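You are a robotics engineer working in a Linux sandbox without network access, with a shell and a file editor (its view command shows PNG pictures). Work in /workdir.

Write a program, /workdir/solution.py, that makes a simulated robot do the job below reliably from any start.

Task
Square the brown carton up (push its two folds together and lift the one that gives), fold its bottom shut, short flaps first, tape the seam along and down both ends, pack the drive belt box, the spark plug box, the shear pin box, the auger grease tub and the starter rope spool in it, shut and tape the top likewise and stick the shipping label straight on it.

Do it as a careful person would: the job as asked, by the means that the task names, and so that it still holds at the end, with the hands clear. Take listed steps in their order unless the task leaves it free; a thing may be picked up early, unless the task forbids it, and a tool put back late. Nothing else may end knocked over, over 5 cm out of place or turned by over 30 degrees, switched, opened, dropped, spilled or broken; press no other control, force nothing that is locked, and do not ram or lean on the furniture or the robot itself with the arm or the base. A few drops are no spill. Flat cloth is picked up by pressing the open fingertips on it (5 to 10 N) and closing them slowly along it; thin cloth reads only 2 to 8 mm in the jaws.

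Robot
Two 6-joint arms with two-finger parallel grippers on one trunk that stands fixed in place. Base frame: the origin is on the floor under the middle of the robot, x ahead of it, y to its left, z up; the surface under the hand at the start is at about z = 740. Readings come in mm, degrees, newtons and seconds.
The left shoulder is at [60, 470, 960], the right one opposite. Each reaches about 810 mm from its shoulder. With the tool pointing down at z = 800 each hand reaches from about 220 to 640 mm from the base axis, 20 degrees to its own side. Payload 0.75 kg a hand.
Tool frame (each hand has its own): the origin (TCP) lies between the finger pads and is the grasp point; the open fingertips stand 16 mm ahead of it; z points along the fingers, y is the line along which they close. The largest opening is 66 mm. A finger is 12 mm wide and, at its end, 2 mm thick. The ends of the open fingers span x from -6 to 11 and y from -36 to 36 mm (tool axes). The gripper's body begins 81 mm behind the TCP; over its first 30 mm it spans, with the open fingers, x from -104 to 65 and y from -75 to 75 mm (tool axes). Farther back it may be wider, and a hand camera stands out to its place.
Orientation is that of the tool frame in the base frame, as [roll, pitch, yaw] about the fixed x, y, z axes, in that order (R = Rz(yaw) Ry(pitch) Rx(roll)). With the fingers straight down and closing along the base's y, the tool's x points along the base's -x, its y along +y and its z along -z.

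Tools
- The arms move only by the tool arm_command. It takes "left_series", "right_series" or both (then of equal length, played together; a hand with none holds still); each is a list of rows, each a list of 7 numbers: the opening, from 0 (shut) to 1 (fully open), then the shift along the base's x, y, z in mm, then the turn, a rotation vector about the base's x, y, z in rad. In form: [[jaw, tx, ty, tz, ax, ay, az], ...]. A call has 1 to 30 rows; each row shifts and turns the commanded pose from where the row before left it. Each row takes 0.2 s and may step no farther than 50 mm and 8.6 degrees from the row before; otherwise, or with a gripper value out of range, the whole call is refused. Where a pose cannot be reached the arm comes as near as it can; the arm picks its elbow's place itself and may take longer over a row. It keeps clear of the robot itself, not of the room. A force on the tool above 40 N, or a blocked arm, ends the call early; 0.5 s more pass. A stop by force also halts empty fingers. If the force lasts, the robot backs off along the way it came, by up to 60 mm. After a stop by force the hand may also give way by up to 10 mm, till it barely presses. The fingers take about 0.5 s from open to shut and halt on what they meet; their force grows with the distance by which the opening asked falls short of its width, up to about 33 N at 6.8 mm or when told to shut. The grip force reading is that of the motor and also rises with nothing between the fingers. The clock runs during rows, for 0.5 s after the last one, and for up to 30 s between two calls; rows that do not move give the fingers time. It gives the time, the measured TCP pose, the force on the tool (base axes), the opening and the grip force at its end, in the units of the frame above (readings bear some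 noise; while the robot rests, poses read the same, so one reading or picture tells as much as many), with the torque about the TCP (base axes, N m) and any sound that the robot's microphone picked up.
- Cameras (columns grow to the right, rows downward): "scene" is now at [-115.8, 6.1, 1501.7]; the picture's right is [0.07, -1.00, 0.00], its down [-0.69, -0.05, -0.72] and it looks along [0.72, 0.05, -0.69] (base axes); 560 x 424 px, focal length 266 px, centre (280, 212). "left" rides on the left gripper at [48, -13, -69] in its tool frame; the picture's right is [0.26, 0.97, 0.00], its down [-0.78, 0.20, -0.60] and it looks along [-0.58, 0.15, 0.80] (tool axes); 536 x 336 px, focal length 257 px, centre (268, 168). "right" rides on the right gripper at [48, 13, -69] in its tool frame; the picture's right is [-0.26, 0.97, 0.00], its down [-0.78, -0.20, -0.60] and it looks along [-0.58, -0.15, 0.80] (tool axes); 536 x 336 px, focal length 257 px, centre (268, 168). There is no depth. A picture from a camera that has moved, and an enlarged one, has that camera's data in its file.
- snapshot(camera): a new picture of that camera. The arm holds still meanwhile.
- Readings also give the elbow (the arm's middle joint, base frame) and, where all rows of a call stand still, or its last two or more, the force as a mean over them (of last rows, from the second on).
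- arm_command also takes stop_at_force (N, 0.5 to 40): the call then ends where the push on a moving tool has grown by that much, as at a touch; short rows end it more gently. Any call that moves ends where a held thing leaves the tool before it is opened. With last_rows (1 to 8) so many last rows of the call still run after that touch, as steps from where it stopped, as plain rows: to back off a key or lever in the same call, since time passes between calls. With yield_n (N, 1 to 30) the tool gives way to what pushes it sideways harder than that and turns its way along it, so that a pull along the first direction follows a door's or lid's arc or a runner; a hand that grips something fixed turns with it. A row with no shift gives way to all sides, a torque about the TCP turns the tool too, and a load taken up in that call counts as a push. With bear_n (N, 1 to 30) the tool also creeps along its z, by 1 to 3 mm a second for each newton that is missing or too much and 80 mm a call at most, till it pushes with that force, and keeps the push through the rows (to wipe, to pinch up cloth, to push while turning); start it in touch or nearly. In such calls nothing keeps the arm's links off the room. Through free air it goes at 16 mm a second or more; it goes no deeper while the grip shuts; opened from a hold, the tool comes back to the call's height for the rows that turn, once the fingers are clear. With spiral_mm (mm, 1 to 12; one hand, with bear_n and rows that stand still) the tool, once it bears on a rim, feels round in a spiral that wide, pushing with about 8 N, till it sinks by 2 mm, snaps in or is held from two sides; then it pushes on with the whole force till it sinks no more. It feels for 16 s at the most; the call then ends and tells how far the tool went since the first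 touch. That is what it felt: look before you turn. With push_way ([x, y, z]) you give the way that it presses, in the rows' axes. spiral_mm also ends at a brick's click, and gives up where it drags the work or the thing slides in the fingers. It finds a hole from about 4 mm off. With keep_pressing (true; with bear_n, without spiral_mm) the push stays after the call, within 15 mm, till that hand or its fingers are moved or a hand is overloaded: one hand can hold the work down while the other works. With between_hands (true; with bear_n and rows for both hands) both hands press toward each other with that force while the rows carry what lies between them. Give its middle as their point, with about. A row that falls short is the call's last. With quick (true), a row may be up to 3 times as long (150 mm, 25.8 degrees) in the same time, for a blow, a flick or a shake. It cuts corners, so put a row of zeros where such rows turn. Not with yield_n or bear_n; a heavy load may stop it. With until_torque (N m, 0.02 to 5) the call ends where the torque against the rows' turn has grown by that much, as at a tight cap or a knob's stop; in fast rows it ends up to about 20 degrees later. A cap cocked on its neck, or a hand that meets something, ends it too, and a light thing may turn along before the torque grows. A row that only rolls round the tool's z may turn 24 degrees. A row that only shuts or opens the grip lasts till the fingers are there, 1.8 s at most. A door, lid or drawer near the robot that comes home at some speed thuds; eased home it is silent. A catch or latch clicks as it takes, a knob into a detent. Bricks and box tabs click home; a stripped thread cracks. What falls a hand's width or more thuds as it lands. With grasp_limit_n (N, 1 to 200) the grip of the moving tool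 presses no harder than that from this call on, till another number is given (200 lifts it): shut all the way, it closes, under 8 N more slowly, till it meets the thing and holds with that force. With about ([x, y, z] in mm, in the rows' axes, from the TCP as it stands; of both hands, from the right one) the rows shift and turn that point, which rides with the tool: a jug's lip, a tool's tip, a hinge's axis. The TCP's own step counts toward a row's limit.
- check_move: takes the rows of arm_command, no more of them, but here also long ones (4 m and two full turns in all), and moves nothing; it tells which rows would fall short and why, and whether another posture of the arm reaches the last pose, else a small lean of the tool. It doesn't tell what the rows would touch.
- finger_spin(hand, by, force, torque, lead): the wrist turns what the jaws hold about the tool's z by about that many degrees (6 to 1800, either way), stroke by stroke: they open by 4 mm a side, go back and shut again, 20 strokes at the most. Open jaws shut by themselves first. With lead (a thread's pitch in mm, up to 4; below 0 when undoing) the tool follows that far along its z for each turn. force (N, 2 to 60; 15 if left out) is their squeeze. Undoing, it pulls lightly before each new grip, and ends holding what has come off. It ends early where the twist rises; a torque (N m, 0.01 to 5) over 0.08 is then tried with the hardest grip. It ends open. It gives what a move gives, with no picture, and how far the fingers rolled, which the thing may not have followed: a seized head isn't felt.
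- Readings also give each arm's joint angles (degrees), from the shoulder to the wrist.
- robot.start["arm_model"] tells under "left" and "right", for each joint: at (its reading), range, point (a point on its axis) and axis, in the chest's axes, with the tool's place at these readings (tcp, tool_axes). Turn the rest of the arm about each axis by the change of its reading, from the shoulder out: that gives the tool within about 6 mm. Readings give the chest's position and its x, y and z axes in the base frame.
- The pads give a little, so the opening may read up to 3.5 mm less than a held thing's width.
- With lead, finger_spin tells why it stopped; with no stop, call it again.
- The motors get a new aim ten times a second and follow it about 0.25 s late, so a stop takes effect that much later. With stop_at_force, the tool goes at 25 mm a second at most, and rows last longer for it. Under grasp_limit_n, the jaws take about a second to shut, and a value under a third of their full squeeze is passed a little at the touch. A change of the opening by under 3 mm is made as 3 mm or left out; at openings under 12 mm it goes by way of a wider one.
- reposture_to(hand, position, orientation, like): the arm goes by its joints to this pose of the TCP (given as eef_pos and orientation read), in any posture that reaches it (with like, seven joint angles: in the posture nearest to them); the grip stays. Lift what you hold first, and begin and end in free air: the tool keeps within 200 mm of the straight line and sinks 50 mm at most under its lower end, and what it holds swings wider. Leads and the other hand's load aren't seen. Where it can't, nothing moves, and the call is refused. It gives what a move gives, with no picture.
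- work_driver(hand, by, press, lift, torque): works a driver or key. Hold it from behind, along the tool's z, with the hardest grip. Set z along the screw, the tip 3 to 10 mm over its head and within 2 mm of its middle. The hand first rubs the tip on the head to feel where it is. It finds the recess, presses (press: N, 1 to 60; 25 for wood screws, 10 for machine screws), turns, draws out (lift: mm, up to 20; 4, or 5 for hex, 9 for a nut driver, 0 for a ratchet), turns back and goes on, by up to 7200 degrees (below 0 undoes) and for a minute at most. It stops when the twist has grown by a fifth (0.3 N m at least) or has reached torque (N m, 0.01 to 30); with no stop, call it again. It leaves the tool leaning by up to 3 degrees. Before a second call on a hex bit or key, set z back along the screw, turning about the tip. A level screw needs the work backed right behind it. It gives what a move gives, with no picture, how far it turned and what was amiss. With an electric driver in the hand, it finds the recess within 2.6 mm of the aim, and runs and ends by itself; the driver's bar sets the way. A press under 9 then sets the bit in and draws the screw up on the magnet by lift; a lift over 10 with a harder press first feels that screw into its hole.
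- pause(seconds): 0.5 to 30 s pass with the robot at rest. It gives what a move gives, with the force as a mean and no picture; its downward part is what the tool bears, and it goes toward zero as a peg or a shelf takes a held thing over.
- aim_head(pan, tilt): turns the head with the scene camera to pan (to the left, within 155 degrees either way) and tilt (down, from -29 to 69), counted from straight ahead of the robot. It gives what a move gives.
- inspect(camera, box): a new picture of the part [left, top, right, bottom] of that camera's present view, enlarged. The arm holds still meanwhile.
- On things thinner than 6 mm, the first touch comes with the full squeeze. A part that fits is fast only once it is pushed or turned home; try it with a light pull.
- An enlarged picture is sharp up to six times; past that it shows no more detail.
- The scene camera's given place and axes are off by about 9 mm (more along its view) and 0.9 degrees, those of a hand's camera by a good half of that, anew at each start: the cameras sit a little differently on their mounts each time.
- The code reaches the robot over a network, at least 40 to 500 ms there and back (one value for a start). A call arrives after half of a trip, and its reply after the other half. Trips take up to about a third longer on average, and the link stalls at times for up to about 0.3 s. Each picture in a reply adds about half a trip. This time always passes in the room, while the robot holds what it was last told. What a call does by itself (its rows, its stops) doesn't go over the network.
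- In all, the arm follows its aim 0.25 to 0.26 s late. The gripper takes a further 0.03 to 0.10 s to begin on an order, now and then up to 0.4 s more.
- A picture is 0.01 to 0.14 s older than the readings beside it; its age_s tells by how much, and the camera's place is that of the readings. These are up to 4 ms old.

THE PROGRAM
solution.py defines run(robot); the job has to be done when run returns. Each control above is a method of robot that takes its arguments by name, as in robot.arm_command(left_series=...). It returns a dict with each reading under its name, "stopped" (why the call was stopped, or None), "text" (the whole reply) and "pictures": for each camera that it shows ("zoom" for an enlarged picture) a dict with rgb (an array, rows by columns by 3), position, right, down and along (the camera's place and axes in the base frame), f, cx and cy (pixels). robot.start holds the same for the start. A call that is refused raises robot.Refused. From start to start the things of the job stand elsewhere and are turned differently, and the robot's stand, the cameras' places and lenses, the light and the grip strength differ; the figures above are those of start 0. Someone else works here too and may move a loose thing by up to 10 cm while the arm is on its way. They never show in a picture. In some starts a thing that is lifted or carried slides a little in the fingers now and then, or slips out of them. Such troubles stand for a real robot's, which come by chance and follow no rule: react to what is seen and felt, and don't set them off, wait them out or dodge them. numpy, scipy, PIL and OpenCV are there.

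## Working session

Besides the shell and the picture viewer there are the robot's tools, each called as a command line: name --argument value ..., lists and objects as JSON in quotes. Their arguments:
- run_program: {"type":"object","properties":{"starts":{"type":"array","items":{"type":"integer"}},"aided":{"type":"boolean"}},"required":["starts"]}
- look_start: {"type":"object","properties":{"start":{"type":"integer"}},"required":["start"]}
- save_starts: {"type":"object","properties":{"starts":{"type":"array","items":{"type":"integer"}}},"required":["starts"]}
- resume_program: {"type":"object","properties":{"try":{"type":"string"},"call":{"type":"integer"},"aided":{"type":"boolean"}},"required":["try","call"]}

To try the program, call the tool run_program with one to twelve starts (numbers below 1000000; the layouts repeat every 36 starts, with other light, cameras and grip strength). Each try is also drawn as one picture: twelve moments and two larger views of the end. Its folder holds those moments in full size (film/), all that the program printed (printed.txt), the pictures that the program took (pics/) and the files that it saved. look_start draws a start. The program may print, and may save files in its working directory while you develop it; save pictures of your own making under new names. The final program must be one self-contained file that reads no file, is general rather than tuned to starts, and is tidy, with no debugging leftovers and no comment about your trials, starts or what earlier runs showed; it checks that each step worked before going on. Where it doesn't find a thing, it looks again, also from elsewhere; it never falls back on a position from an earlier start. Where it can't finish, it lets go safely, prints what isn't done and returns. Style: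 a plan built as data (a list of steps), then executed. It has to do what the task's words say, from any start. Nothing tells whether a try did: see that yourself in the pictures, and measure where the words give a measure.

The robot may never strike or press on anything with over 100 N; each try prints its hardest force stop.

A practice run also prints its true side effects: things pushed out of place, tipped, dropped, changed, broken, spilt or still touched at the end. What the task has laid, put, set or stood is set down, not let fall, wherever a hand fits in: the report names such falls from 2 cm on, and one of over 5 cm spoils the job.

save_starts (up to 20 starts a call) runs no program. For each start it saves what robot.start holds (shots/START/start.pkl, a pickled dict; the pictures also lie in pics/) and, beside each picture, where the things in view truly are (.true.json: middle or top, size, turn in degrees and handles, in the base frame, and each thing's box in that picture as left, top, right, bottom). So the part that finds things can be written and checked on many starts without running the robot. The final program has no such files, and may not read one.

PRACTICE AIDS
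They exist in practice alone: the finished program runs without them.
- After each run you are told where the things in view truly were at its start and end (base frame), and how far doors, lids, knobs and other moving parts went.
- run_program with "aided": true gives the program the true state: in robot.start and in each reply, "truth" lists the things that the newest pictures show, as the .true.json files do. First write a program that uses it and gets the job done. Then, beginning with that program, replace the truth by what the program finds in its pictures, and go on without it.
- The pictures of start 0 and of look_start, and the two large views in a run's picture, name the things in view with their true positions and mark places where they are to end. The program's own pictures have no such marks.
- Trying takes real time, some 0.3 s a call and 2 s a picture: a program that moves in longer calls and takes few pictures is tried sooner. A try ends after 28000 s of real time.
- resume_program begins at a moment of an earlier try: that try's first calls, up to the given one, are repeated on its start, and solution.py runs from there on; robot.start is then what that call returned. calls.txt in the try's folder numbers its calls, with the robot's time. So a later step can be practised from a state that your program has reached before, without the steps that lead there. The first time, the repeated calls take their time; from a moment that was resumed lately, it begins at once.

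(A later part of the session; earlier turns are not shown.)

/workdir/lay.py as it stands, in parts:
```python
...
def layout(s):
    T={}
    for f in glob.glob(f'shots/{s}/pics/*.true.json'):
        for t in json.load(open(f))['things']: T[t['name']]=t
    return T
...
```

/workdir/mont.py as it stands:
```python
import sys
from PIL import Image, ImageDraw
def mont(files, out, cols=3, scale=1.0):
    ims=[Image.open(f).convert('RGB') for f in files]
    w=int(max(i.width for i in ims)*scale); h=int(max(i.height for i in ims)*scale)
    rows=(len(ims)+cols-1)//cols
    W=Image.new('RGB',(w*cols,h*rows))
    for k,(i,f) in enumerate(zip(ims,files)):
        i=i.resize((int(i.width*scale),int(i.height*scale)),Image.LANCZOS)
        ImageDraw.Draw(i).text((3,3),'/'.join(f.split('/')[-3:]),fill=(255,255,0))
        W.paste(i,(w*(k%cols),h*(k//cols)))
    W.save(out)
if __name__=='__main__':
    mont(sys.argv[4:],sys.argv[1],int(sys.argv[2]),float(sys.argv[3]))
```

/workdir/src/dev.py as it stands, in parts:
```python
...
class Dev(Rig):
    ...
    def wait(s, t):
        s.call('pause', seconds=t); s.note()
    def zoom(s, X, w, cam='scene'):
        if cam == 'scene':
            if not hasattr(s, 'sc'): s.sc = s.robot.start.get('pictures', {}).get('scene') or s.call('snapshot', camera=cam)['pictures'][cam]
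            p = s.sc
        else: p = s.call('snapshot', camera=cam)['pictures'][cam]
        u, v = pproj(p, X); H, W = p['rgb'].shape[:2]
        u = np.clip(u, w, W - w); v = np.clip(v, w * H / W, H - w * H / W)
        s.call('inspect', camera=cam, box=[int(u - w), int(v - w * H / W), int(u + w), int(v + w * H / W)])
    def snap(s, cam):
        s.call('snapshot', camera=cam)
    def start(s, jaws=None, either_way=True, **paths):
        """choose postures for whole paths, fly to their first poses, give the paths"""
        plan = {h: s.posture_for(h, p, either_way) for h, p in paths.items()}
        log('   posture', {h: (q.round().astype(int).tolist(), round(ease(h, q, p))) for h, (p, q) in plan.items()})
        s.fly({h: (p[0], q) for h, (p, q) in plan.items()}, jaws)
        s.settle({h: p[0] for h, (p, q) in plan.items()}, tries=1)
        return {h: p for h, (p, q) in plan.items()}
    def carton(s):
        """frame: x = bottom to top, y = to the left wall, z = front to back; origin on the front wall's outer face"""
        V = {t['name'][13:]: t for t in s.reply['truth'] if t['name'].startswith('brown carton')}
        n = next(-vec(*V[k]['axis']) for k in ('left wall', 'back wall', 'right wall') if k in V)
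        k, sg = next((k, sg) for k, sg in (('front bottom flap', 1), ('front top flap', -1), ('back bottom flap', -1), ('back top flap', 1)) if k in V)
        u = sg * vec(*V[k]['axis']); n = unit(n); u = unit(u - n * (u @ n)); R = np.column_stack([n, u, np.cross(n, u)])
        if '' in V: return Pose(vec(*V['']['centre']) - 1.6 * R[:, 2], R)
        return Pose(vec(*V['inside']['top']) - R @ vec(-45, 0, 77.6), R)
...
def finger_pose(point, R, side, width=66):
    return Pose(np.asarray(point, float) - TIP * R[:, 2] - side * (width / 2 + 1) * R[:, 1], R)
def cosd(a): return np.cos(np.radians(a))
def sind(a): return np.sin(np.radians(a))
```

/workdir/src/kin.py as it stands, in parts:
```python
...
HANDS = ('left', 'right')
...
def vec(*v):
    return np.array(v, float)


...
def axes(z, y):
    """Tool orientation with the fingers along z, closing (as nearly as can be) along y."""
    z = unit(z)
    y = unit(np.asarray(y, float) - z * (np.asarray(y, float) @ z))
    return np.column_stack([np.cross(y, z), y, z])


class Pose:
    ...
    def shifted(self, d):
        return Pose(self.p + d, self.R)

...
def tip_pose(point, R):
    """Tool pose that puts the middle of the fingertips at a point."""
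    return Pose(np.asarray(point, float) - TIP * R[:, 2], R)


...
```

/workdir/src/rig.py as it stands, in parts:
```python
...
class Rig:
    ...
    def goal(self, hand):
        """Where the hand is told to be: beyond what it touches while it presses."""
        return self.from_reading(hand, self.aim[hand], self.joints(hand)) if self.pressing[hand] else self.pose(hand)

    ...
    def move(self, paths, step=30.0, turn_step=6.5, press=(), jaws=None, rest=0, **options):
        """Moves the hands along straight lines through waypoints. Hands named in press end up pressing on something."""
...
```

```bash
cd /workdir && ls && cat b.sh && cat src/kin.py && cat src/rig.py && cat src/dev.py
```

```text
b.sh
fr.py
jh.py
lay.py
mont.py
ortho.py
pics
runs
shots
show.sh
solution.py
src
start0
v
#!/bin/bash
cd /workdir; cat src/kin.py src/rig.py src/dev.py $(for a in "$@"; do echo src/$a.py; done) > solution.py; python3 -c "import ast;ast.parse(open('solution.py').read())"
import numpy as np
from scipy.spatial.transform import Rotation

# ---------------------------------------------------------------- geometry

X, Y, Z = np.eye(3)
HANDS = ('left', 'right')
TABLE = 740.0
TIP = 16.0


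def vec(*v):
    return np.array(v, float)


def unit(v):
    v = np.asarray(v, float)
    return v / np.linalg.norm(v)


def turn(axis, degrees):
    return Rotation.from_rotvec(unit(axis) * np.radians(degrees)).as_matrix()


def rotvec(R):
    return Rotation.from_matrix(R).as_rotvec()


def from_rotvec(v):
    return Rotation.from_rotvec(v).as_matrix()


def heading(degrees):
    return vec(np.cos(np.radians(degrees)), np.sin(np.radians(degrees)), 0)


def azimuth(v):
    return float(np.degrees(np.arctan2(v[1], v[0])))


def wrap(a, period=360.0):
    return (a + period / 2) % period - period / 2


def axes(z, y):
    """Tool orientation with the fingers along z, closing (as nearly as can be) along y."""
    z = unit(z)
    y = unit(np.asarray(y, float) - z * (np.asarray(y, float) @ z))
    return np.column_stack([np.cross(y, z), y, z])


class Pose:
    """A rigid placement: position p (mm) and orientation R."""

    def __init__(self, p, R=np.eye(3)):
        self.p, self.R = np.array(p, float), np.array(R, float)

    def __matmul__(self, other):
        if isinstance(other, Pose):
            return Pose(self.p + self.R @ other.p, self.R @ other.R)
        return self.p + np.asarray(other, float) @ self.R.T

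    def inv(self):
        return Pose(-self.R.T @ self.p, self.R.T)

    def shifted(self, d):
        return Pose(self.p + d, self.R)

    def turned(self, axis, degrees, about):
        Q = turn(axis, degrees)
        return Pose(about + Q @ (self.p - about), Q @ self.R)

    def toward(self, other, t):
        return Pose(self.p + t * (other.p - self.p), from_rotvec(t * rotvec(other.R @ self.R.T)) @ self.R)

    def gap(self, other):
        return np.linalg.norm(other.p - self.p), np.degrees(np.linalg.norm(rotvec(other.R @ self.R.T)))


def tip_pose(point, R):
    """Tool pose that puts the middle of the fingertips at a point."""
    return Pose(np.asarray(point, float) - TIP * R[:, 2], R)


# ---------------------------------------------------------------- arm kinematics

SHOULDER = {'left': vec(60, 470, 960), 'right': vec(60, -470, 960)}
MIRROR = {'left': vec(-1, 1, 1, -1, 1, -1), 'right': np.ones(6)}
UPPER, UPPER_LEAN, FORE, HAND = 305.85, 11.227, 300.0, 199.7
JOINT_LOW = vec(-175, -104, 2, -175, -105, -175)
JOINT_HIGH = vec(175, 70, 178, 175, 126, 175)
WRIST_TO_TOOL = np.array([[0, 0, 1.0], [0, 1, 0], [-1, 0, 0]])


def about_axis(i, degrees):
    c, s = np.cos(np.radians(degrees)), np.sin(np.radians(degrees))
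    j, k = (i + 1) % 3, (i + 2) % 3
    R = np.eye(3)
    R[j, j], R[j, k], R[k, j], R[k, k] = c, -s, s, c
    return R


def forward(hand, joints):
    """Tool pose, elbow and wrist for six joint angles."""
    q = np.asarray(joints, float) * MIRROR[hand]
    waist = about_axis(2, q[0])
    elbow = SHOULDER[hand] + waist @ about_axis(1, q[1] + UPPER_LEAN) @ Z * UPPER
    fore = waist @ about_axis(1, q[1] + q[2] - 90)
    wrist = elbow + fore[:, 0] * FORE
    R = fore @ about_axis(0, q[3]) @ about_axis(1, q[4]) @ about_axis(0, q[5]) @ WRIST_TO_TOOL
    return Pose(wrist + HAND * R[:, 2], R), elbow, wrist


def postures(hand, pose):
    """The elbow-up joint solutions (wrist as it is, wrist flipped), limits not applied."""
    w = pose.p - HAND * pose.R[:, 2] - SHOULDER[hand]
    d = np.linalg.norm(w)
    if not 60 < d < UPPER + FORE:
        return []
    q0 = azimuth(w)
    rise = np.degrees(np.arcsin(w[2] / d))
    q1 = 90 - rise - np.degrees(np.arccos((UPPER ** 2 + d * d - FORE ** 2) / (2 * UPPER * d))) - UPPER_LEAN
    q2 = 180 - np.degrees(np.arccos((UPPER ** 2 + FORE ** 2 - d * d) / (2 * UPPER * FORE))) + UPPER_LEAN
    M = (about_axis(2, q0) @ about_axis(1, q1 + q2 - 90)).T @ pose.R @ WRIST_TO_TOOL.T
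    q4 = np.degrees(np.arccos(np.clip(M[0, 0], -1, 1)))
    q3 = np.degrees(np.arctan2(M[1, 0], -M[2, 0]))
    q5 = np.degrees(np.arctan2(M[0, 1], M[0, 2]))
    return [vec(q0, q1, q2, q3, q4, q5) * MIRROR[hand],
            vec(q0, q1, q2, wrap(q3 + 180), -q4, wrap(q5 + 180)) * MIRROR[hand]]


def slack(q):
    """Degrees left to the nearest joint limit, or to the outstretched elbow."""
    return float(min((q - JOINT_LOW).min(), (JOINT_HIGH - q).min(), q[2] - UPPER_LEAN - 8))


def follow(hand, q, poses):
    """Joint angles along a dense list of poses, continuing from q; None where a pose is out of reach."""
    out = []
    for pose in poses:
        options = [q + wrap(s - q) for s in postures(hand, pose)]
        if not options:
            return None
        q = min(options, key=lambda s: np.abs(s - q).sum())
        out.append(q)
    return np.array(out)


def jacobian(hand, q):
    """TCP shift (mm) and turn (rad) for each degree of each joint, as columns."""
    here = forward(hand, q)[0]
    moved = [forward(hand, q + 0.01 * e)[0] for e in np.eye(6)]
    return np.array([np.r_[m.p - here.p, rotvec(m.R @ here.R.T)] / 0.01 for m in moved]).T


# ---------------------------------------------------------------- moving the arms

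FRICTION = vec(0.17, 0.93, 0.38, 0.2, 0.22, 0.15)
OPENING = 66.0


class Stuck(Exception):
    """A step cannot be done or did not work."""


def subdivide(starts, paths, step, turn_step):
    """Poses for each hand, a row apart, that pass the hands' waypoints together."""
    dense = {h: [] for h in paths}
    here = dict(starts)
    for i in range(max(len(p) for p in paths.values())):
        goals = {h: p[min(i, len(p) - 1)] for h, p in paths.items()}
        gaps = [here[h].gap(goals[h]) for h in paths]
        n = max(1, int(np.ceil(max(max(d / step, a / turn_step) for d, a in gaps) - 1e-6)))
        for h in paths:
            dense[h] += [here[h].toward(goals[h], (k + 1) / n) for k in range(n)]
        here = goals
    return dense


def ease(hand, q, poses):
    """Degrees to spare along poses, from joint limits and the straight wrist; negative if they cannot be followed."""
    dense = subdivide({hand: poses[0]}, {hand: poses}, 40, 10)[hand]
    path = follow(hand, q, dense)
    if path is None:
        return -180.0
    return min(min(slack(s), s[4] * np.sign(path[0][4]) - 8) for s in path)


class Rig:
    """The two arms. Goals are true poses; the joints' friction is made up for in the rows."""

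    def __init__(self, robot):
        self.robot = robot
        self.reply = dict(robot.start)
        self.aim = {h: self.read(h) for h in HANDS}
        self.lag = {h: np.zeros(6) for h in HANDS}
        self.jaw = {h: 1.0 for h in HANDS}
        self.pressing = {h: False for h in HANDS}

    def call(self, name, **arguments):
        self.reply.update({'stopped': None, 'pictures': {}, **getattr(self.robot, name)(**arguments)})
        return self.reply

    def read(self, hand):
        angles = self.reply[hand + '_orientation']
        return Pose(self.reply[hand + '_eef_pos'], Rotation.from_euler('xyz', angles, degrees=True).as_matrix())

    def joints(self, hand):
        return np.delete(self.reply[hand + '_joint angles'], 2)

    def force(self, hand):
        return vec(*self.reply[hand + '_contact_force'])

    def width(self, hand):
        return self.reply[hand + '_width']

    def to_reading(self, hand, pose, q):
        return pose

    def from_reading(self, hand, pose, q):
        return pose

    def pose(self, hand):
        return self.from_reading(hand, self.read(hand), self.joints(hand))

    def goal(self, hand):
        """Where the hand is told to be: beyond what it touches while it presses."""
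        return self.from_reading(hand, self.aim[hand], self.joints(hand)) if self.pressing[hand] else self.pose(hand)

    def rows(self, hand, poses):
        """Rows through true poses, with the aim and the friction lag after each."""
        start = self.aim[hand] if self.pressing[hand] else self.read(hand)
        q = follow(hand, self.joints(hand), [start])
        q = self.joints(hand) if q is None else q[0]
        lag = self.lag[hand]
        before = forward(hand, q + lag)[0]
        out = []
        for pose in poses:
            aim = self.to_reading(hand, pose, q)
            path = follow(hand, q, [aim])
            if path is None or slack(path[0]) < -4:
                raise Stuck(f'the {hand} hand cannot reach {np.round(pose.p)}')
            lag = np.clip(lag + 6 * (path[0] - q), -FRICTION, FRICTION)
            q = path[0]
            after = forward(hand, q + lag)[0]
            shift, spin = after.p - before.p, rotvec(after.R @ before.R.T)
            share = min(1.0, 49.5 / max(np.linalg.norm(shift), 1e-9), 0.149 / max(np.linalg.norm(spin), 1e-9))
            before = before.toward(after, share)
            out.append(([float(v) for v in (self.jaw[hand], *(share * shift), *(share * spin))], aim, lag))
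        return out

    def move(self, paths, step=30.0, turn_step=6.5, press=(), jaws=None, rest=0, **options):
        """Moves the hands along straight lines through waypoints. Hands named in press end up pressing on something."""
        paths = {h: p if isinstance(p, list) else [p] for h, p in paths.items()}
        for h, width in (jaws or {}).items():
            self.jaw[h] = float(np.clip(width / OPENING, 0, 1))
            paths.setdefault(h, [self.goal(h)])
        dense = subdivide({h: self.goal(h) for h in paths}, paths, step, turn_step)
        plans = {h: self.rows(h, dense[h] + dense[h][-1:] * rest) for h in paths}
        count = len(next(iter(plans.values())))
        for i in range(0, count, 30):
            self.call('arm_command', **{h + '_series': [r[0] for r in plans[h][i:i + 30]] for h in paths}, **options)
            for h in paths:
                _, self.aim[h], self.lag[h] = plans[h][min(i + 30, count) - 1]
                self.pressing[h] = h in press
            if self.reply['stopped']:
                for h in paths:
                    self.pressing[h] = False
                    self.lag[h] = np.zeros(6)
                break
        return self.reply['stopped']

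    def shift(self, shifts, **options):
        return self.move({h: self.goal(h).shifted(d) for h, d in shifts.items()}, **options)

    def settle(self, goals, within=2.5, tries=2):
        """Corrects free hands until they read within some millimetres of their goals."""
        for _ in range(tries):
            off = {h: g for h, g in goals.items() if self.pose(h).gap(g)[0] > within or self.pose(h).gap(g)[1] > 2}
            if not off:
                break
            self.move(off)

    def posture_for(self, hand, poses, either_way=True):
        """Picks the way round (the jaws are alike) and the wrist posture that suit a whole path; gives (poses, joints)."""
        now, best = self.joints(hand), None
        for way in (poses, [p.turned(p.R[:, 2], 180, p.p) for p in poses])[:1 + either_way]:
            for q in postures(hand, way[0]):
                spare = ease(hand, q, way)
                cost = -min(spare, 25) + 0.04 * np.abs(q - now)[3:].sum() + 8 * (q[4] < 0) + 1000 * (spare < 0)
                if best is None or cost < best[0]:
                    best = cost, way, q
        if best is None or best[0] > 500:
            raise Stuck(f'the {hand} hand has no posture for {np.round(poses[0].p)}')
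        return best[1:]

    def fly(self, targets, jaws=None):
        """Takes free hands to (pose, joints) by their joints."""
        paths = {}
        for h, (pose, q) in targets.items():
            now = self.joints(h)
            if q[4] * now[4] < 0 or min(abs(q[4]), abs(now[4])) < 8:
                aim = self.to_reading(h, pose, q)
                self.call('reposture_to', hand=h, position=[float(v) for v in aim.p],
                          orientation=[float(v) for v in Rotation.from_matrix(aim.R).as_euler('xyz', degrees=True)],
                          like=[float(v) for v in np.insert(q, 2, 0)])
                self.pressing[h], self.lag[h] = False, FRICTION * np.sign(q - now)
                paths[h] = [pose] * 12
            else:
                between = [now + (q - now) * (k + 1) / 12 for k in range(11)]
                paths[h] = [self.from_reading(h, forward(h, s)[0], s) for s in between] + [pose]
        for h in paths:
            paths[h] = paths[h] if paths[h][0] is not paths[h][-1] or len(paths) > 1 else paths[h][:1]
        return self.move(paths, step=38, turn_step=7.5, jaws=jaws)

import pickle, time
np.set_printoptions(precision=1, suppress=True, linewidth=200)
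def log(*a):
    with open('log.txt', 'a') as f: print(*a, file=f)
def short(name):
    return ''.join(w[0] for w in name.split()[2:]).upper()
def pproj(p, X):
    d = np.array(X, float) - p['position']; z = d @ p['along']
    return p['cx'] + p['f'] * (d @ p['right']) / z, p['cy'] + p['f'] * (d @ p['down']) / z
class Dev(Rig):
    def __init__(s, robot):
        super().__init__(robot); s.n = 0; s.T = {}; s.tag = 'start'; s.hist = []; s.shown = None
        s.jaw = {h: min(1.0, s.width(h) / 66) if s.reply[h + '_finger_force'] < 3 else 0.0 for h in HANDS}
        s.note()
    def call(s, name, **kw):
        r = super().call(name, **kw); s.n += 1
        for t in r.get('truth', []): s.T[t['name']] = t
        s.hist.append((s.n, name, s.tag, {k: v for k, v in r.items() if k != 'pictures'}))
        if 'short' in r['text']: log('   TEXT', [l for l in r['text'].split('\n') if 'short' in l][0][:200])
        return r
    def move(s, paths, **kw):
        r = super().move(paths, **kw); s.note(list(paths) + [h for h in kw.get('jaws') or {} if h not in paths]); return r
    def note(s, hs=()):
        for t in s.reply.get('truth', []): s.T[t['name']] = t
        pickle.dump(s.hist, open('hist.pkl', 'wb'))
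        o = f"#{s.n} t{s.reply['clock']:.0f} {s.tag}"
        for h in hs:
            m = s.read(h); c = s.aim[h]; I = lambda v: ' '.join('%d' % round(x) for x in v)
            o += f" |{h[0]} {I(m.p)} e {I(m.p - c.p)} F {I(s.force(h))} w{s.width(h):.0f}"
        if s.reply.get('stopped'): o += ' STOP ' + str(s.reply['stopped'])[:90]
        tr = s.reply.get('truth', [])
        w = ' '.join(f"{short(t['name'])}={t['now']:.0f}" for t in sorted(tr, key=lambda t: t['name']) if 'now' in t and 'carton' in t['name'] and abs(t['now']) > 2.2 and short(t['name']) != 'BW')
        for t in tr:
            if t['name'] in ('brown carton', 'red tape gun'): w += f" {t['name'].split()[-1][:3]} {' '.join('%d' % v for v in t['centre'])} y{t['yaw']:.0f} t{t['tilt']}"
        if w != s.shown: o += ' || ' + w
        s.shown = w
        for l in s.reply['text'].split('\n'):
            if 'sound' in l.lower() or 'heard' in l.lower(): o += ' ' + l
        log(o)
    def wait(s, t):
        s.call('pause', seconds=t); s.note()
    def zoom(s, X, w, cam='scene'):
        if cam == 'scene':
            if not hasattr(s, 'sc'): s.sc = s.robot.start.get('pictures', {}).get('scene') or s.call('snapshot', camera=cam)['pictures'][cam]
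            p = s.sc
        else: p = s.call('snapshot', camera=cam)['pictures'][cam]
        u, v = pproj(p, X); H, W = p['rgb'].shape[:2]
        u = np.clip(u, w, W - w); v = np.clip(v, w * H / W, H - w * H / W)
        s.call('inspect', camera=cam, box=[int(u - w), int(v - w * H / W), int(u + w), int(v + w * H / W)])
    def snap(s, cam):
        s.call('snapshot', camera=cam)
    def start(s, jaws=None, either_way=True, **paths):
        """choose postures for whole paths, fly to their first poses, give the paths"""
        plan = {h: s.posture_for(h, p, either_way) for h, p in paths.items()}
        log('   posture', {h: (q.round().astype(int).tolist(), round(ease(h, q, p))) for h, (p, q) in plan.items()})
        s.fly({h: (p[0], q) for h, (p, q) in plan.items()}, jaws)
        s.settle({h: p[0] for h, (p, q) in plan.items()}, tries=1)
        return {h: p for h, (p, q) in plan.items()}
    def carton(s):
        """frame: x = bottom to top, y = to the left wall, z = front to back; origin on the front wall's outer face"""
        V = {t['name'][13:]: t for t in s.reply['truth'] if t['name'].startswith('brown carton')}
        n = next(-vec(*V[k]['axis']) for k in ('left wall', 'back wall', 'right wall') if k in V)
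        k, sg = next((k, sg) for k, sg in (('front bottom flap', 1), ('front top flap', -1), ('back bottom flap', -1), ('back top flap', 1)) if k in V)
        u = sg * vec(*V[k]['axis']); n = unit(n); u = unit(u - n * (u @ n)); R = np.column_stack([n, u, np.cross(n, u)])
        if '' in V: return Pose(vec(*V['']['centre']) - 1.6 * R[:, 2], R)
        return Pose(vec(*V['inside']['top']) - R @ vec(-45, 0, 77.6), R)
    def angle(s):
        V = {t['name'][13:]: t for t in s.reply['truth'] if t['name'].startswith('brown carton')}
        return V['left wall']['now'] if 'left wall' in V else V['right wall']['now'] if 'right wall' in V else 180 - V['back wall']['now']
def finger_pose(point, R, side, width=66):
    return Pose(np.asarray(point, float) - TIP * R[:, 2] - side * (width / 2 + 1) * R[:, 1], R)
def cosd(a): return np.cos(np.radians(a))
def sind(a): return np.sin(np.radians(a))
```

```bash
cd /workdir && ls src runs && cat src/e3.py && cat src/gun.py && cat show.sh && cat lay.py && cat ortho.py
```

```text
runs:
003_start0
004_start0
005_start0
006_start21
007_start21
008_start18
008_start21
008_start28
008_start29
009_start21
010_start21
011_start21
011_start3
012_start21
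013_start21
014_start21
015_start21
016_start4
017_start4
018_start4
019_start4
020_start4
021_start4

src:
dev.py
e1.py
e2.py
e3.py
e4.py
e5.py
e6.py
gun.py
kin.py
rig.py
x0.py
xbody.py
def run(robot):
    b = B(robot)
    c = b.T['brown carton']; cx, cy = c['centre'][:2]; u = heading(c['yaw'] + 180); n = np.cross(u, Z)
    P = lambda f, s, z: vec(cx, cy, z) + s * u + f * n
    RL = axes(-u * 0.6 - Z, -u)
    RR = axes(n * 0.3 - Z, n)
    b.fly('above', left=tip_pose(P(0, -50, 790), RL), right=finger_pose(P(-135, -205, 790), RR, -1), jl=0, jr=1, n=0)
    b.by('down', left=-Z * 30, right=-Z * 30, step=10)
    b.by('down', left=-Z * 10, right=-Z * 15, step=10)
    b.by('down', left=-Z * 8, right=-Z * 10, step=10)
    b.snap('right')
    b.by('in', right=n * 20, step=5)
    b.snap('right')
    b.by('in', right=n * 10, step=5)
    b.snap('right')
    b.by('up', right=Z * 12, step=5)
    for a in range(0, 70, 10):
        d = 76 * (n * (np.cos(np.radians(a)) - np.cos(np.radians(a + 10))) + Z * (np.sin(np.radians(a + 10)) - np.sin(np.radians(a))))
        b.by('arc', right=d + n * 1.5, step=5)
        if a in (20, 60): b.snap('right')
    b.by('away', right=-n * 40 + Z * 20, step=10)
    b.wait(3)
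    b.zoom(P(-110, -180, 780), 60)
GRIP = Pose([-197, 33, -2], axes(-Z, Y))
def gun_lying(g):
    R = turn(Z, g['yaw']); return Pose(vec(*g['centre']) + R @ vec(141.5, -50.5, 0), R)
def use(p, motion, phi):
    m = heading(motion); R = np.column_stack([-Z, -m, np.cross(-Z, -m)])
    return Pose(p, R @ turn(Z, -phi))
def take_gun(b):
    G = gun_lying(b.T['red tape gun']) @ GRIP
    b.fly('over gun', right=G.shifted(Z * 90), flip=False, jr=0.8)
    b.to('down', right=G.shifted(Z * 3), step=15)
    b.go('grip', jr=0, rest=3)
    b.by('lift', right=Z * 130, step=20, rest=3)
    return G
HELD = Pose([-199, 33, -2], axes(-Z + X, Y))
#!/bin/bash
# show.sh [cols] [scale] [glob]
d=$(ls -d runs/* | tail -1); date; echo $d; cat $d/log.txt | cut -c1-${W:-260}; tail -5 $d/printed.txt | cut -c1-300
python3 mont.py v/a.png ${1:-3} ${2:-1} $(ls $d/pics/${3:-*}.png | grep -v /000_)
import json,glob,numpy as np,cv2
def layout(s):
    T={}
    for f in glob.glob(f'shots/{s}/pics/*.true.json'):
        for t in json.load(open(f))['things']: T[t['name']]=t
    return T
def rect(c,yaw,a,b,off=(0,0)):
    y=np.radians(yaw); u=np.array([np.cos(y),np.sin(y)]); v=np.array([-u[1],u[0]])
    c=np.array(c[:2])+u*off[0]+v*off[1]
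    return np.array([c+i*u*a/2+j*v*b/2 for i,j in((1,1),(1,-1),(-1,-1),(-1,1))])
if __name__=='__main__':
    k=.2; W,H=int(1250*k),int(700*k); out=np.full((H*6,W*6,3),255,np.uint8)
    for s in range(36):
        T=layout(s); im=np.full((H,W,3),255,np.uint8)
        px=lambda P:np.int32(np.c_[(600-P[:,1])*k,(820-P[:,0])*k]*16)
        cv2.line(im,(0,int(635*k)),(W,int(635*k)),(0,0,0)); cv2.line(im,(int(600*k),0),(int(600*k),H),(220,220,220))
        if 'brown carton' not in T and 'brown carton inside' in T:
            t=T['brown carton inside']; y=np.radians(t['yaw']); T['brown carton']=dict(centre=[t['top'][0]-45*np.sin(y),t['top'][1]+45*np.cos(y)],yaw=t['yaw'])
        for n,t in T.items():
            if n=='brown carton': P=rect(t['centre'],t['yaw'],370,253,(75,0)); c=(60,110,170); cv2.polylines(im,[px(rect(t['centre'],t['yaw'],220,101))],1,c,1,16,4)
            elif 'carton' in n: continue
            elif n=='shipping label': P=rect(t['centre'],t['yaw'],120,140,(0,13)); c=(0,0,0)
            elif n=='label feeder': continue
            else: P=rect(t['centre'],t['yaw'],*t['size'][:2]); c=(0,0,255) if 'gun' in n else (0,150,0)
            cv2.polylines(im,[px(P)],1,c,1,16,4)
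        cv2.putText(im,str(s),(2,12),0,.45,(255,0,0)); cv2.rectangle(im,(0,0),(W,H),(150,150,150))
        out[s//6*H:s//6*H+H,s%6*W:s%6*W+W]=im
    cv2.imwrite('v/a.png',out)
import json,numpy as np,cv2
from PIL import Image
def load(f):
    j=json.load(open(f[:-4]+'.json')); p={k:np.array(v) if isinstance(v,list) else v for k,v in j.items()}
    p['rgb']=np.array(Image.open(f).convert('RGB')); return p
def proj(p,X):
    d=np.asarray(X,float)-p['position']; z=d@p['along']
    return np.stack([p['cx']+p['f']*(d@p['right'])/z,p['cy']+p['f']*(d@p['down'])/z],-1)
def ortho(p,c,z,xr,yr,k=2,yaw=0,grid=20):
    """rows: forward decreasing, cols: left decreasing"""
    a=np.arange(xr[1],xr[0],-1/k); s=np.arange(yr[1],yr[0],-1/k)
    A,S=np.meshgrid(a,s,indexing='ij'); cy,sy=np.cos(np.radians(yaw)),np.sin(np.radians(yaw))
    X=np.stack([c[0]+A*cy-S*sy,c[1]+A*sy+S*cy,A*0+z],-1)
    uv=proj(p,X).astype(np.float32)
    im=cv2.remap(p['rgb'],uv[...,0]-.5,uv[...,1]-.5,cv2.INTER_CUBIC)
    ov=im.copy()
    for v in range(-400,400,grid):
        r=int((xr[1]-v)*k); cv2.line(ov,(0,r),(9999,r),(255,255,255),1); cv2.putText(im,str(v),(0,r),0,.35,(0,0,255))
        q=int((yr[1]-v)*k); cv2.line(ov,(q,0),(q,9999),(255,255,255),1); cv2.putText(im,str(v),(q,10),0,.3,(0,0,255))
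    return cv2.addWeighted(im,.75,ov,.25,0)
```

View /workdir/start0/pics/000_scene.png

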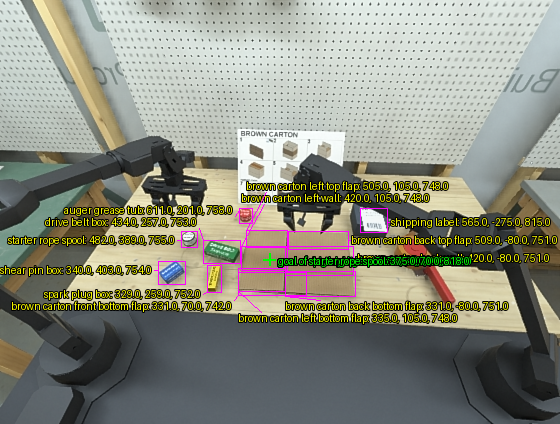

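```bash
cd /workdir && python3 lay.py && python3 - <<'E'
from lay import *
T=layout(11)
for k,v in T.items(): print({a:b for a,b in v.items() if a!='box'})
E
```

```text
{'name': 'brown carton', 'centre': [453.0, 62.0, 742.0], 'size': [220.0, 101.0, 4.0], 'yaw': -85.0, 'tilt': 0, 'foot_top_z': [740.0, 743.0]}
{'name': 'drive belt box', 'centre': [654.0, 187.0, 753.0], 'size': [115.0, 48.0, 26.0], 'yaw': -36.0, 'tilt': 0, 'foot_top_z': [740.0, 766.0]}
{'name': 'brown carton inside', 'top': [409.0, 59.0, 818.0], 'size': [208.0, 138.0], 'yaw': -85.0}
{'name': 'spark plug box', 'centre': [360.0, 354.0, 752.0], 'size': [86.0, 26.0, 24.0], 'yaw': -71.0, 'tilt': 0, 'foot_top_z': [740.0, 764.0]}
{'name': 'shear pin box', 'centre': [666.0, 321.0, 754.0], 'size': [64.0, 42.0, 28.0], 'yaw': 45.0, 'tilt': 0, 'foot_top_z': [740.0, 768.0]}
{'name': 'auger grease tub', 'centre': [438.0, 287.0, 758.0], 'size': [49.0, 49.0, 36.0], 'yaw': 108.0, 'tilt': 0, 'foot_top_z': [740.0, 776.0]}
{'name': 'starter rope spool', 'centre': [523.0, 357.0, 755.0], 'size': [48.0, 48.0, 30.0], 'yaw': -30.0, 'tilt': 0, 'foot_top_z': [740.0, 770.0]}
{'name': 'shipping label', 'centre': [703.0, -266.0, 815.0], 'size': [76.0, 114.0, 0.0], 'yaw': -95.0, 'tilt': 0, 'foot_top_z': [814.0, 816.0]}
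{'name': 'brown carton back bottom flap', 'centre': [376.0, -94.0, 751.0], 'handles': [[350.0, -132.0, 751.0]], 'moves': 'turns', 'axis': [0.08, -1.0, 0.0], 'pivot': [414.0, -91.0, 751.0], 'now': 0.0, 'shut_open': [90.0, 0.0]}
{'name': 'brown carton back wall', 'centre': [465.0, -87.0, 751.0], 'moves': 'turns', 'axis': [-1.0, -0.08, 0.0], 'pivot': [474.0, -197.0, 749.0], 'now': 178.0, 'shut_open': [90.0, 0.0]}
{'name': 'brown carton front bottom flap', 'centre': [365.0, 55.0, 742.0], 'handles': [[332.0, 89.0, 742.0]], 'moves': 'turns', 'axis': [-0.08, 1.0, 0.0], 'pivot': [403.0, 58.0, 742.0], 'now': 0.0, 'shut_open': [90.0, 0.0]}
{'name': 'brown carton left bottom flap', 'centre': [366.0, 91.0, 748.0], 'handles': [[338.0, 64.0, 749.0]], 'moves': 'turns', 'axis': [0.08, -1.0, 0.03], 'pivot': [404.0, 94.0, 748.0], 'now': 0.0, 'shut_open': [90.0, 0.0]}
{'name': 'brown carton left wall', 'centre': [450.0, 97.0, 748.0], 'moves': 'turns', 'axis': [-1.0, -0.08, 0.0], 'pivot': [456.0, 23.0, 749.0], 'now': 2.0, 'shut_open': [90.0, 0.0]}
{'name': 'brown carton back top flap', 'centre': [554.0, -80.0, 751.0], 'handles': [[583.0, -78.0, 751.0]], 'moves': 'turns', 'axis': [-0.08, 1.0, 0.0], 'pivot': [515.0, -83.0, 751.0], 'now': 0.0, 'shut_open': [90.0, 0.0]}
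{'name': 'brown carton left top flap', 'centre': [535.0, 104.0, 748.0], 'handles': [[565.0, 106.0, 748.0]], 'moves': 'turns', 'axis': [-0.08, 1.0, -0.03], 'pivot': [497.0, 101.0, 748.0], 'now': 0.0, 'shut_open': [90.0, 0.0]}
{'name': 'brown carton front top flap', 'centre': [542.0, 69.0, 742.0], 'handles': [[571.0, 72.0, 742.0]], 'moves': 'turns', 'axis': [0.08, -1.0, 0.0], 'pivot': [504.0, 66.0, 742.0], 'now': 0.0, 'shut_open': [90.0, 0.0]}
```

View /workdir/v/a.png

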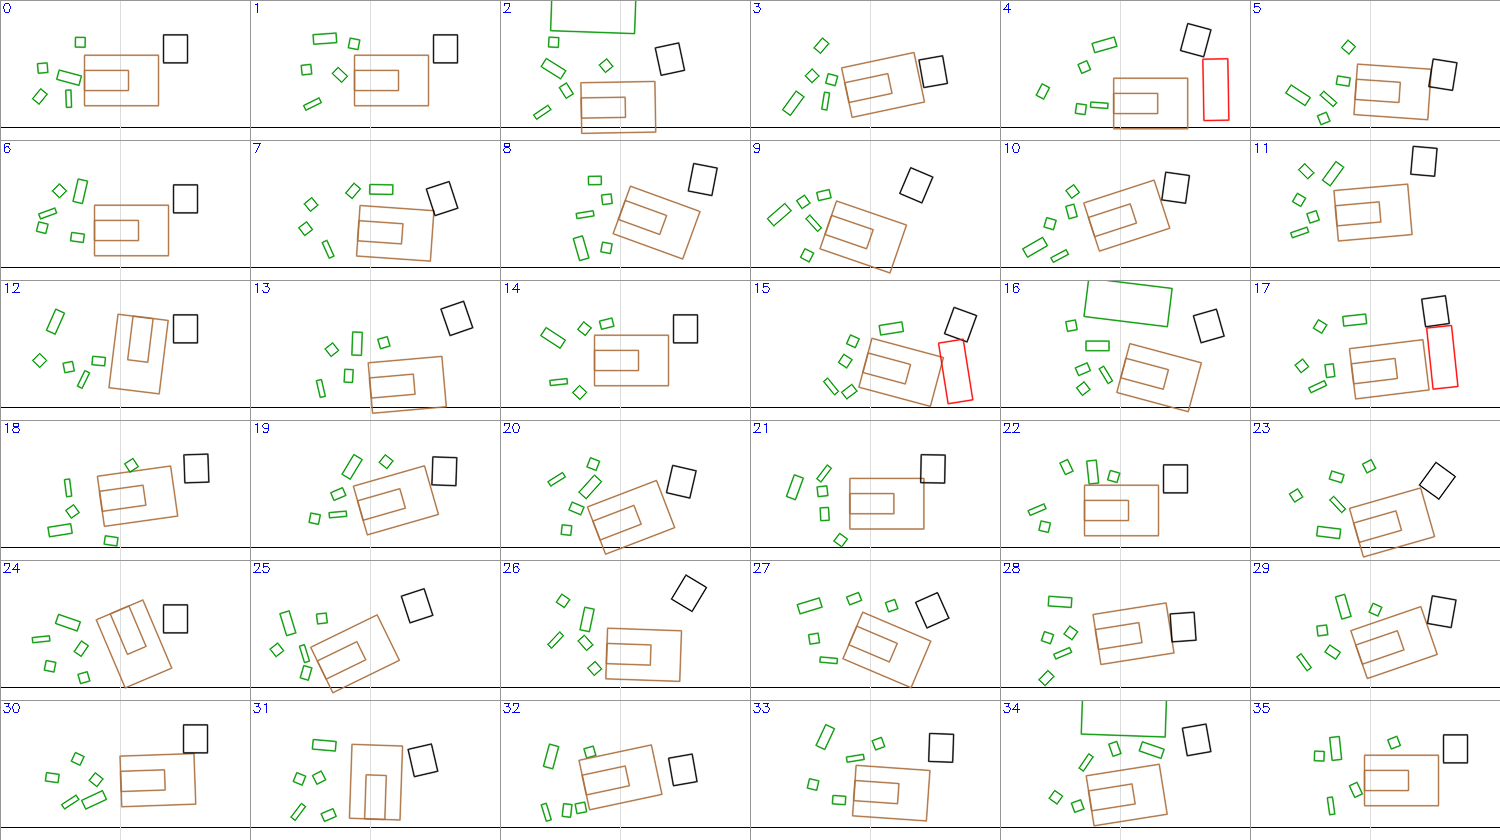

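```bash
cd /workdir && cat > src/e7.py <<'E'
def run(robot):
    b = Dev(robot); b.wait(0.5)
    C = b.carton(); n, u = C.R[:, 0], C.R[:, 1]
    P = lambda f, s, z: C @ vec(f, s, z)
    RL = axes(-u * 0.6 - Z, -u); RR = axes(n * 0.3 - Z, n)
    b.tag = 'above'
    pl = b.start(jaws={'left': 0, 'right': 66}, either_way=False, left=[tip_pose(P(0, -50, 50), RL)], right=[finger_pose(P(-135, -205, 50), RR, -1)])
    b.tag = 'down'
    b.move({'left': tip_pose(P(0, -50, -3), RL), 'right': finger_pose(P(-135, -205, -2), RR, -1)}, step=12, press=HANDS)
    b.tag = 'in'
    b.move({'right': finger_pose(P(-114, -205, 0), RR, -1)}, step=5, press=HANDS)
    b.tag = 'arc'
    arc = [finger_pose(P(-50 - 76 * cosd(a) + 12, -205, 2 + 76 * sind(a)), RR, -1) for a in (10, 20, 30, 40)]
    b.move({'right': arc}, step=7, press=HANDS)
    b.move({'right': finger_pose(P(-66, -205, 58), RR, -1)}, step=8, press=HANDS)
    b.snap('right')
    b.tag = 'pinch'
    G = tip_pose(P(-65, -205, 58), RR)
    for w in (44, 22, 0):
        b.move({'right': finger_pose(P(-66, -205, 58), RR, -1, w)}, jaws={'right': w}, step=6, press=HANDS)
    b.move({}, jaws={'right': 0}, rest=2, press=HANDS)
    b.snap('right')
    b.tag = 'left up'
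    b.move({'left': tip_pose(P(0, -50, 70), RL)})
    R2 = axes(n - Z * 1.1 - u * 0.25, -u)
    b.move({'left': [tip_pose(P(-130, 0, 70), RL), tip_pose(P(-120, -60, 50), R2), tip_pose(P(-95, -65, 25), R2)]})
    b.tag = 'press'
    b.move({'left': tip_pose(P(-92, -65, -14), R2)}, step=8, press=HANDS)
    b.zoom(P(-50, -100, 40), 90)
    G = b.goal('right')
    b.tag = 'open'
    for a in (10, 20, 30, 45, 60, 75, 90):
        b.move({'right': G.shifted(150 * (u * (1 - cosd(a)) + Z * sind(a)))}, step=10, press=HANDS)
    b.zoom(P(-50, -50, 80), 110)
E
./b.sh e7
```

```text
(no output)
```

run_program --starts '[11]' --aided true

```text
start 11: the program ran to its end; ended at 37 s after 25 calls; force stops 0; side effects: none; picture: runs/022_start11/film.png
truly, at the start (base frame, mm): brown carton middle [453.0, 62.0, 742.0], turned -85.0 degrees; drive belt box middle [654.0, 187.0, 753.0], turned -36.0 degrees; brown carton inside top [409.0, 59.0, 818.0], turned -85.0 degrees; spark plug box middle [360.0, 354.0, 752.0], turned -71.0 degrees; shear pin box middle [666.0, 321.0, 754.0], turned 45.0 degrees; auger grease tub middle [438.0, 287.0, 758.0], turned 108.0 degrees; starter rope spool middle [523.0, 357.0, 755.0], turned -30.0 degrees; shipping label middle [703.0, -266.0, 815.0], turned -95.0 degrees; brown carton back bottom flap middle [376.0, -94.0, 751.0], turned to 0.0 degrees (shut 90.0, open 0.0); brown carton back wall middle [465.0, -87.0, 751.0], turned to 178.0 degrees (shut 90.0, open 0.0); brown carton front bottom flap middle [365.0, 55.0, 742.0], turned to 0.0 degrees (shut 90.0, open 0.0); brown carton left bottom flap middle [366.0, 91.0, 748.0], turned to 0.0 degrees (shut 90.0, open 0.0); brown carton left wall middle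 [450.0, 97.0, 748.0], turned to 2.0 degrees (shut 90.0, open 0.0); brown carton back top flap middle [554.0, -80.0, 751.0], turned to 0.0 degrees (shut 90.0, open 0.0); brown carton left top flap middle [535.0, 104.0, 748.0], turned to 0.0 degrees (shut 90.0, open 0.0); brown carton front top flap middle [542.0, 69.0, 742.0], turned to 0.0 degrees (shut 90.0, open 0.0)
truly, at the end (base frame, mm): brown carton middle [456.0, 62.0, 742.0], turned -80.0 degrees; drive belt box middle [654.0, 187.0, 753.0], turned -36.0 degrees; brown carton inside top [412.0, 54.0, 818.0], turned -80.0 degrees; spark plug box middle [360.0, 354.0, 752.0], turned -71.0 degrees; shear pin box middle [666.0, 321.0, 754.0], turned 45.0 degrees; auger grease tub middle [438.0, 287.0, 758.0], turned 108.0 degrees; starter rope spool middle [523.0, 357.0, 755.0], turned -30.0 degrees; shipping label middle [703.0, -266.0, 815.0], turned -95.0 degrees; brown carton front bottom flap middle [368.0, 46.0, 742.0], turned to 0.0 degrees (shut 90.0, open 0.0); brown carton left bottom flap middle [366.0, 81.0, 748.0], turned to 0.0 degrees (shut 90.0, open 0.0); brown carton back bottom flap middle [396.0, -101.0, 751.0], turned to 0.5 degrees (shut 90.0, open 0.0); brown carton left wall middle [449.0, 97.0, 748.0], turned to 2.0 degrees (shut 90.0, open 0.0); brown carton back wall middle [483.0, -85.0, 751.0], turned to 178.0 degrees (shut 90.0, open 0.0); brown carton front top flap middle [543.0, 78.0, 742.0], turned to 1.0 degrees (shut 90.0, open 0.0); brown carton left top flap middle [533.0, 112.0, 749.0], turned to -1.0 degrees (shut 90.0, open 0.0); brown carton back top flap middle [570.0, -69.0, 752.0], turned to -1.2 degrees (shut 90.0, open 0.0)
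truly, parts that move: brown carton back bottom flap turns from 90 (shut) to 0 (open) degrees: 0 at the start, -13.3 to 0.9 on the way, 0.5 at the end; brown carton back wall turns from 90 (shut) to 0 (open) degrees: 178 at the start, 178 to 178 on the way, 178 at the end; brown carton front bottom flap turns from 90 (shut) to 0 (open) degrees: 0 at the start, 0 to 0 on the way, 0 at the end; brown carton left bottom flap turns from 90 (shut) to 0 (open) degrees: 0 at the start, 0 to 0 on the way, 0 at the end; brown carton left wall turns from 90 (shut) to 0 (open) degrees: 2 at the start, 2 to 2 on the way, 2 at the end; brown carton back top flap turns from 90 (shut) to 0 (open) degrees: 0 at the start, -1.4 to 0 on the way, -1.2 at the end; brown carton left top flap turns from 90 (shut) to 0 (open) degrees: 0 at the start, -2.7 to 0 on the way, -1 at the end; brown carton front top flap turns from 90 (shut) to 0 (open) degrees: 0 at the start, 0 to 3.2 on the way, 1 at the end
```

```bash
cd /workdir && ./show.sh 3 1
```

```text
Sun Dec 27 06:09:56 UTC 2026
runs/022_start11
#0 t0 start ||  car 453 62 742 y-85 t0
#1 t1 start
   posture {'left': ([42, 47, 73, 32, 42, -154], 21), 'right': ([52, 24, 108, -20, 38, 152], 23)}
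#2 t8 above |l 451 23 794 e -5 3 -11 F -6 5 1 w0 |r 360 -154 816 e -3 -4 1 F 4 4 -2 w66
#3 t8 above |l 457 23 796 e 0 3 -8 F 6 -6 -3 w0 |r 362 -151 816 e 0 0 0 F 2 4 -1 w66
#4 t10 down |l 458 18 762 e 2 -2 11 F -5 6 4 w0 |r 362 -152 766 e -1 -1 3 F -2 -1 10 w66
#5 t12 in |r 378 -149 766 e -5 0 1 F -11 -7 9 w66 ||  car 455 62 742 y-84 t0
#6 t14 arc |r 394 -152 803 e -7 -5 -13 F -4 -3 -7 w66 || BBF=-13 FTF=3 LTF=-3 car 458 61 745 y-81 t3
#7 t16 arc |r 429 -146 821 e -2 -1 -3 F -4 -4 1 w66 ||  car 459 61 742 y-80 t0
#9 t17 pinch |r 420 -147 818 e 0 -1 -3 F 4 4 -2 w44 ||  car 459 61 742 y-80 t0 gun 453 -409 769 y7 t0
#10 t19 pinch |r 409 -148 816 e -1 -1 -1 F 5 5 -3 w22
#11 t20 pinch |r 399 -148 813 e -1 0 -1 F 4 5 -2 w0
#12 t21 pinch |r 399 -148 813 e -1 0 -1 F 4 5 -2 w0
#14 t22 left up |l 457 17 825 e 1 -3 1 F 0 0 -3 w0 ||  car 456 62 742 y-80 t0 gun 453 -409 769 y7 t0
   TEXT left hand out of reach, approached as far as the arm can: row 13 (row 13: the arm would meet the robot's body; short by 9.0 mm and 6.0 degrees)
#15 t26 left up |l 328 7 816 e -24 15 39 F -2 6 2 w0
   TEXT left hand out of reach, approached as far as the arm can: row 1 (row 1: the arm would meet the robot's body; short by 8.0 mm and 1.0 degrees)
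#16 t27 press |l 329 6 816 e -27 15 78 F -1 5 2 w0
#18 t28 open |r 398 -145 838 e -2 1 -3 F -2 -1 -3 w0 ||  car 456 62 742 y-80 t0
#19 t30 open |r 399 -139 862 e 0 0 -3 F 0 -1 -3 w0
#20 t31 open |r 399 -127 886 e 0 1 -3 F 0 -1 -3 w0
#21 t32 open |r 396 -103 918 e 0 1 -2 F -4 -6 -1 w0
#22 t34 open |r 395 -72 941 e 1 1 -3 F -4 -5 0 w0
#23 t35 open |r 391 -35 955 e 0 2 -4 F -5 -8 -2 w0
#24 t37 open |r 390 4 959 e 2 2 -5 F -5 -9 -3 w0
```

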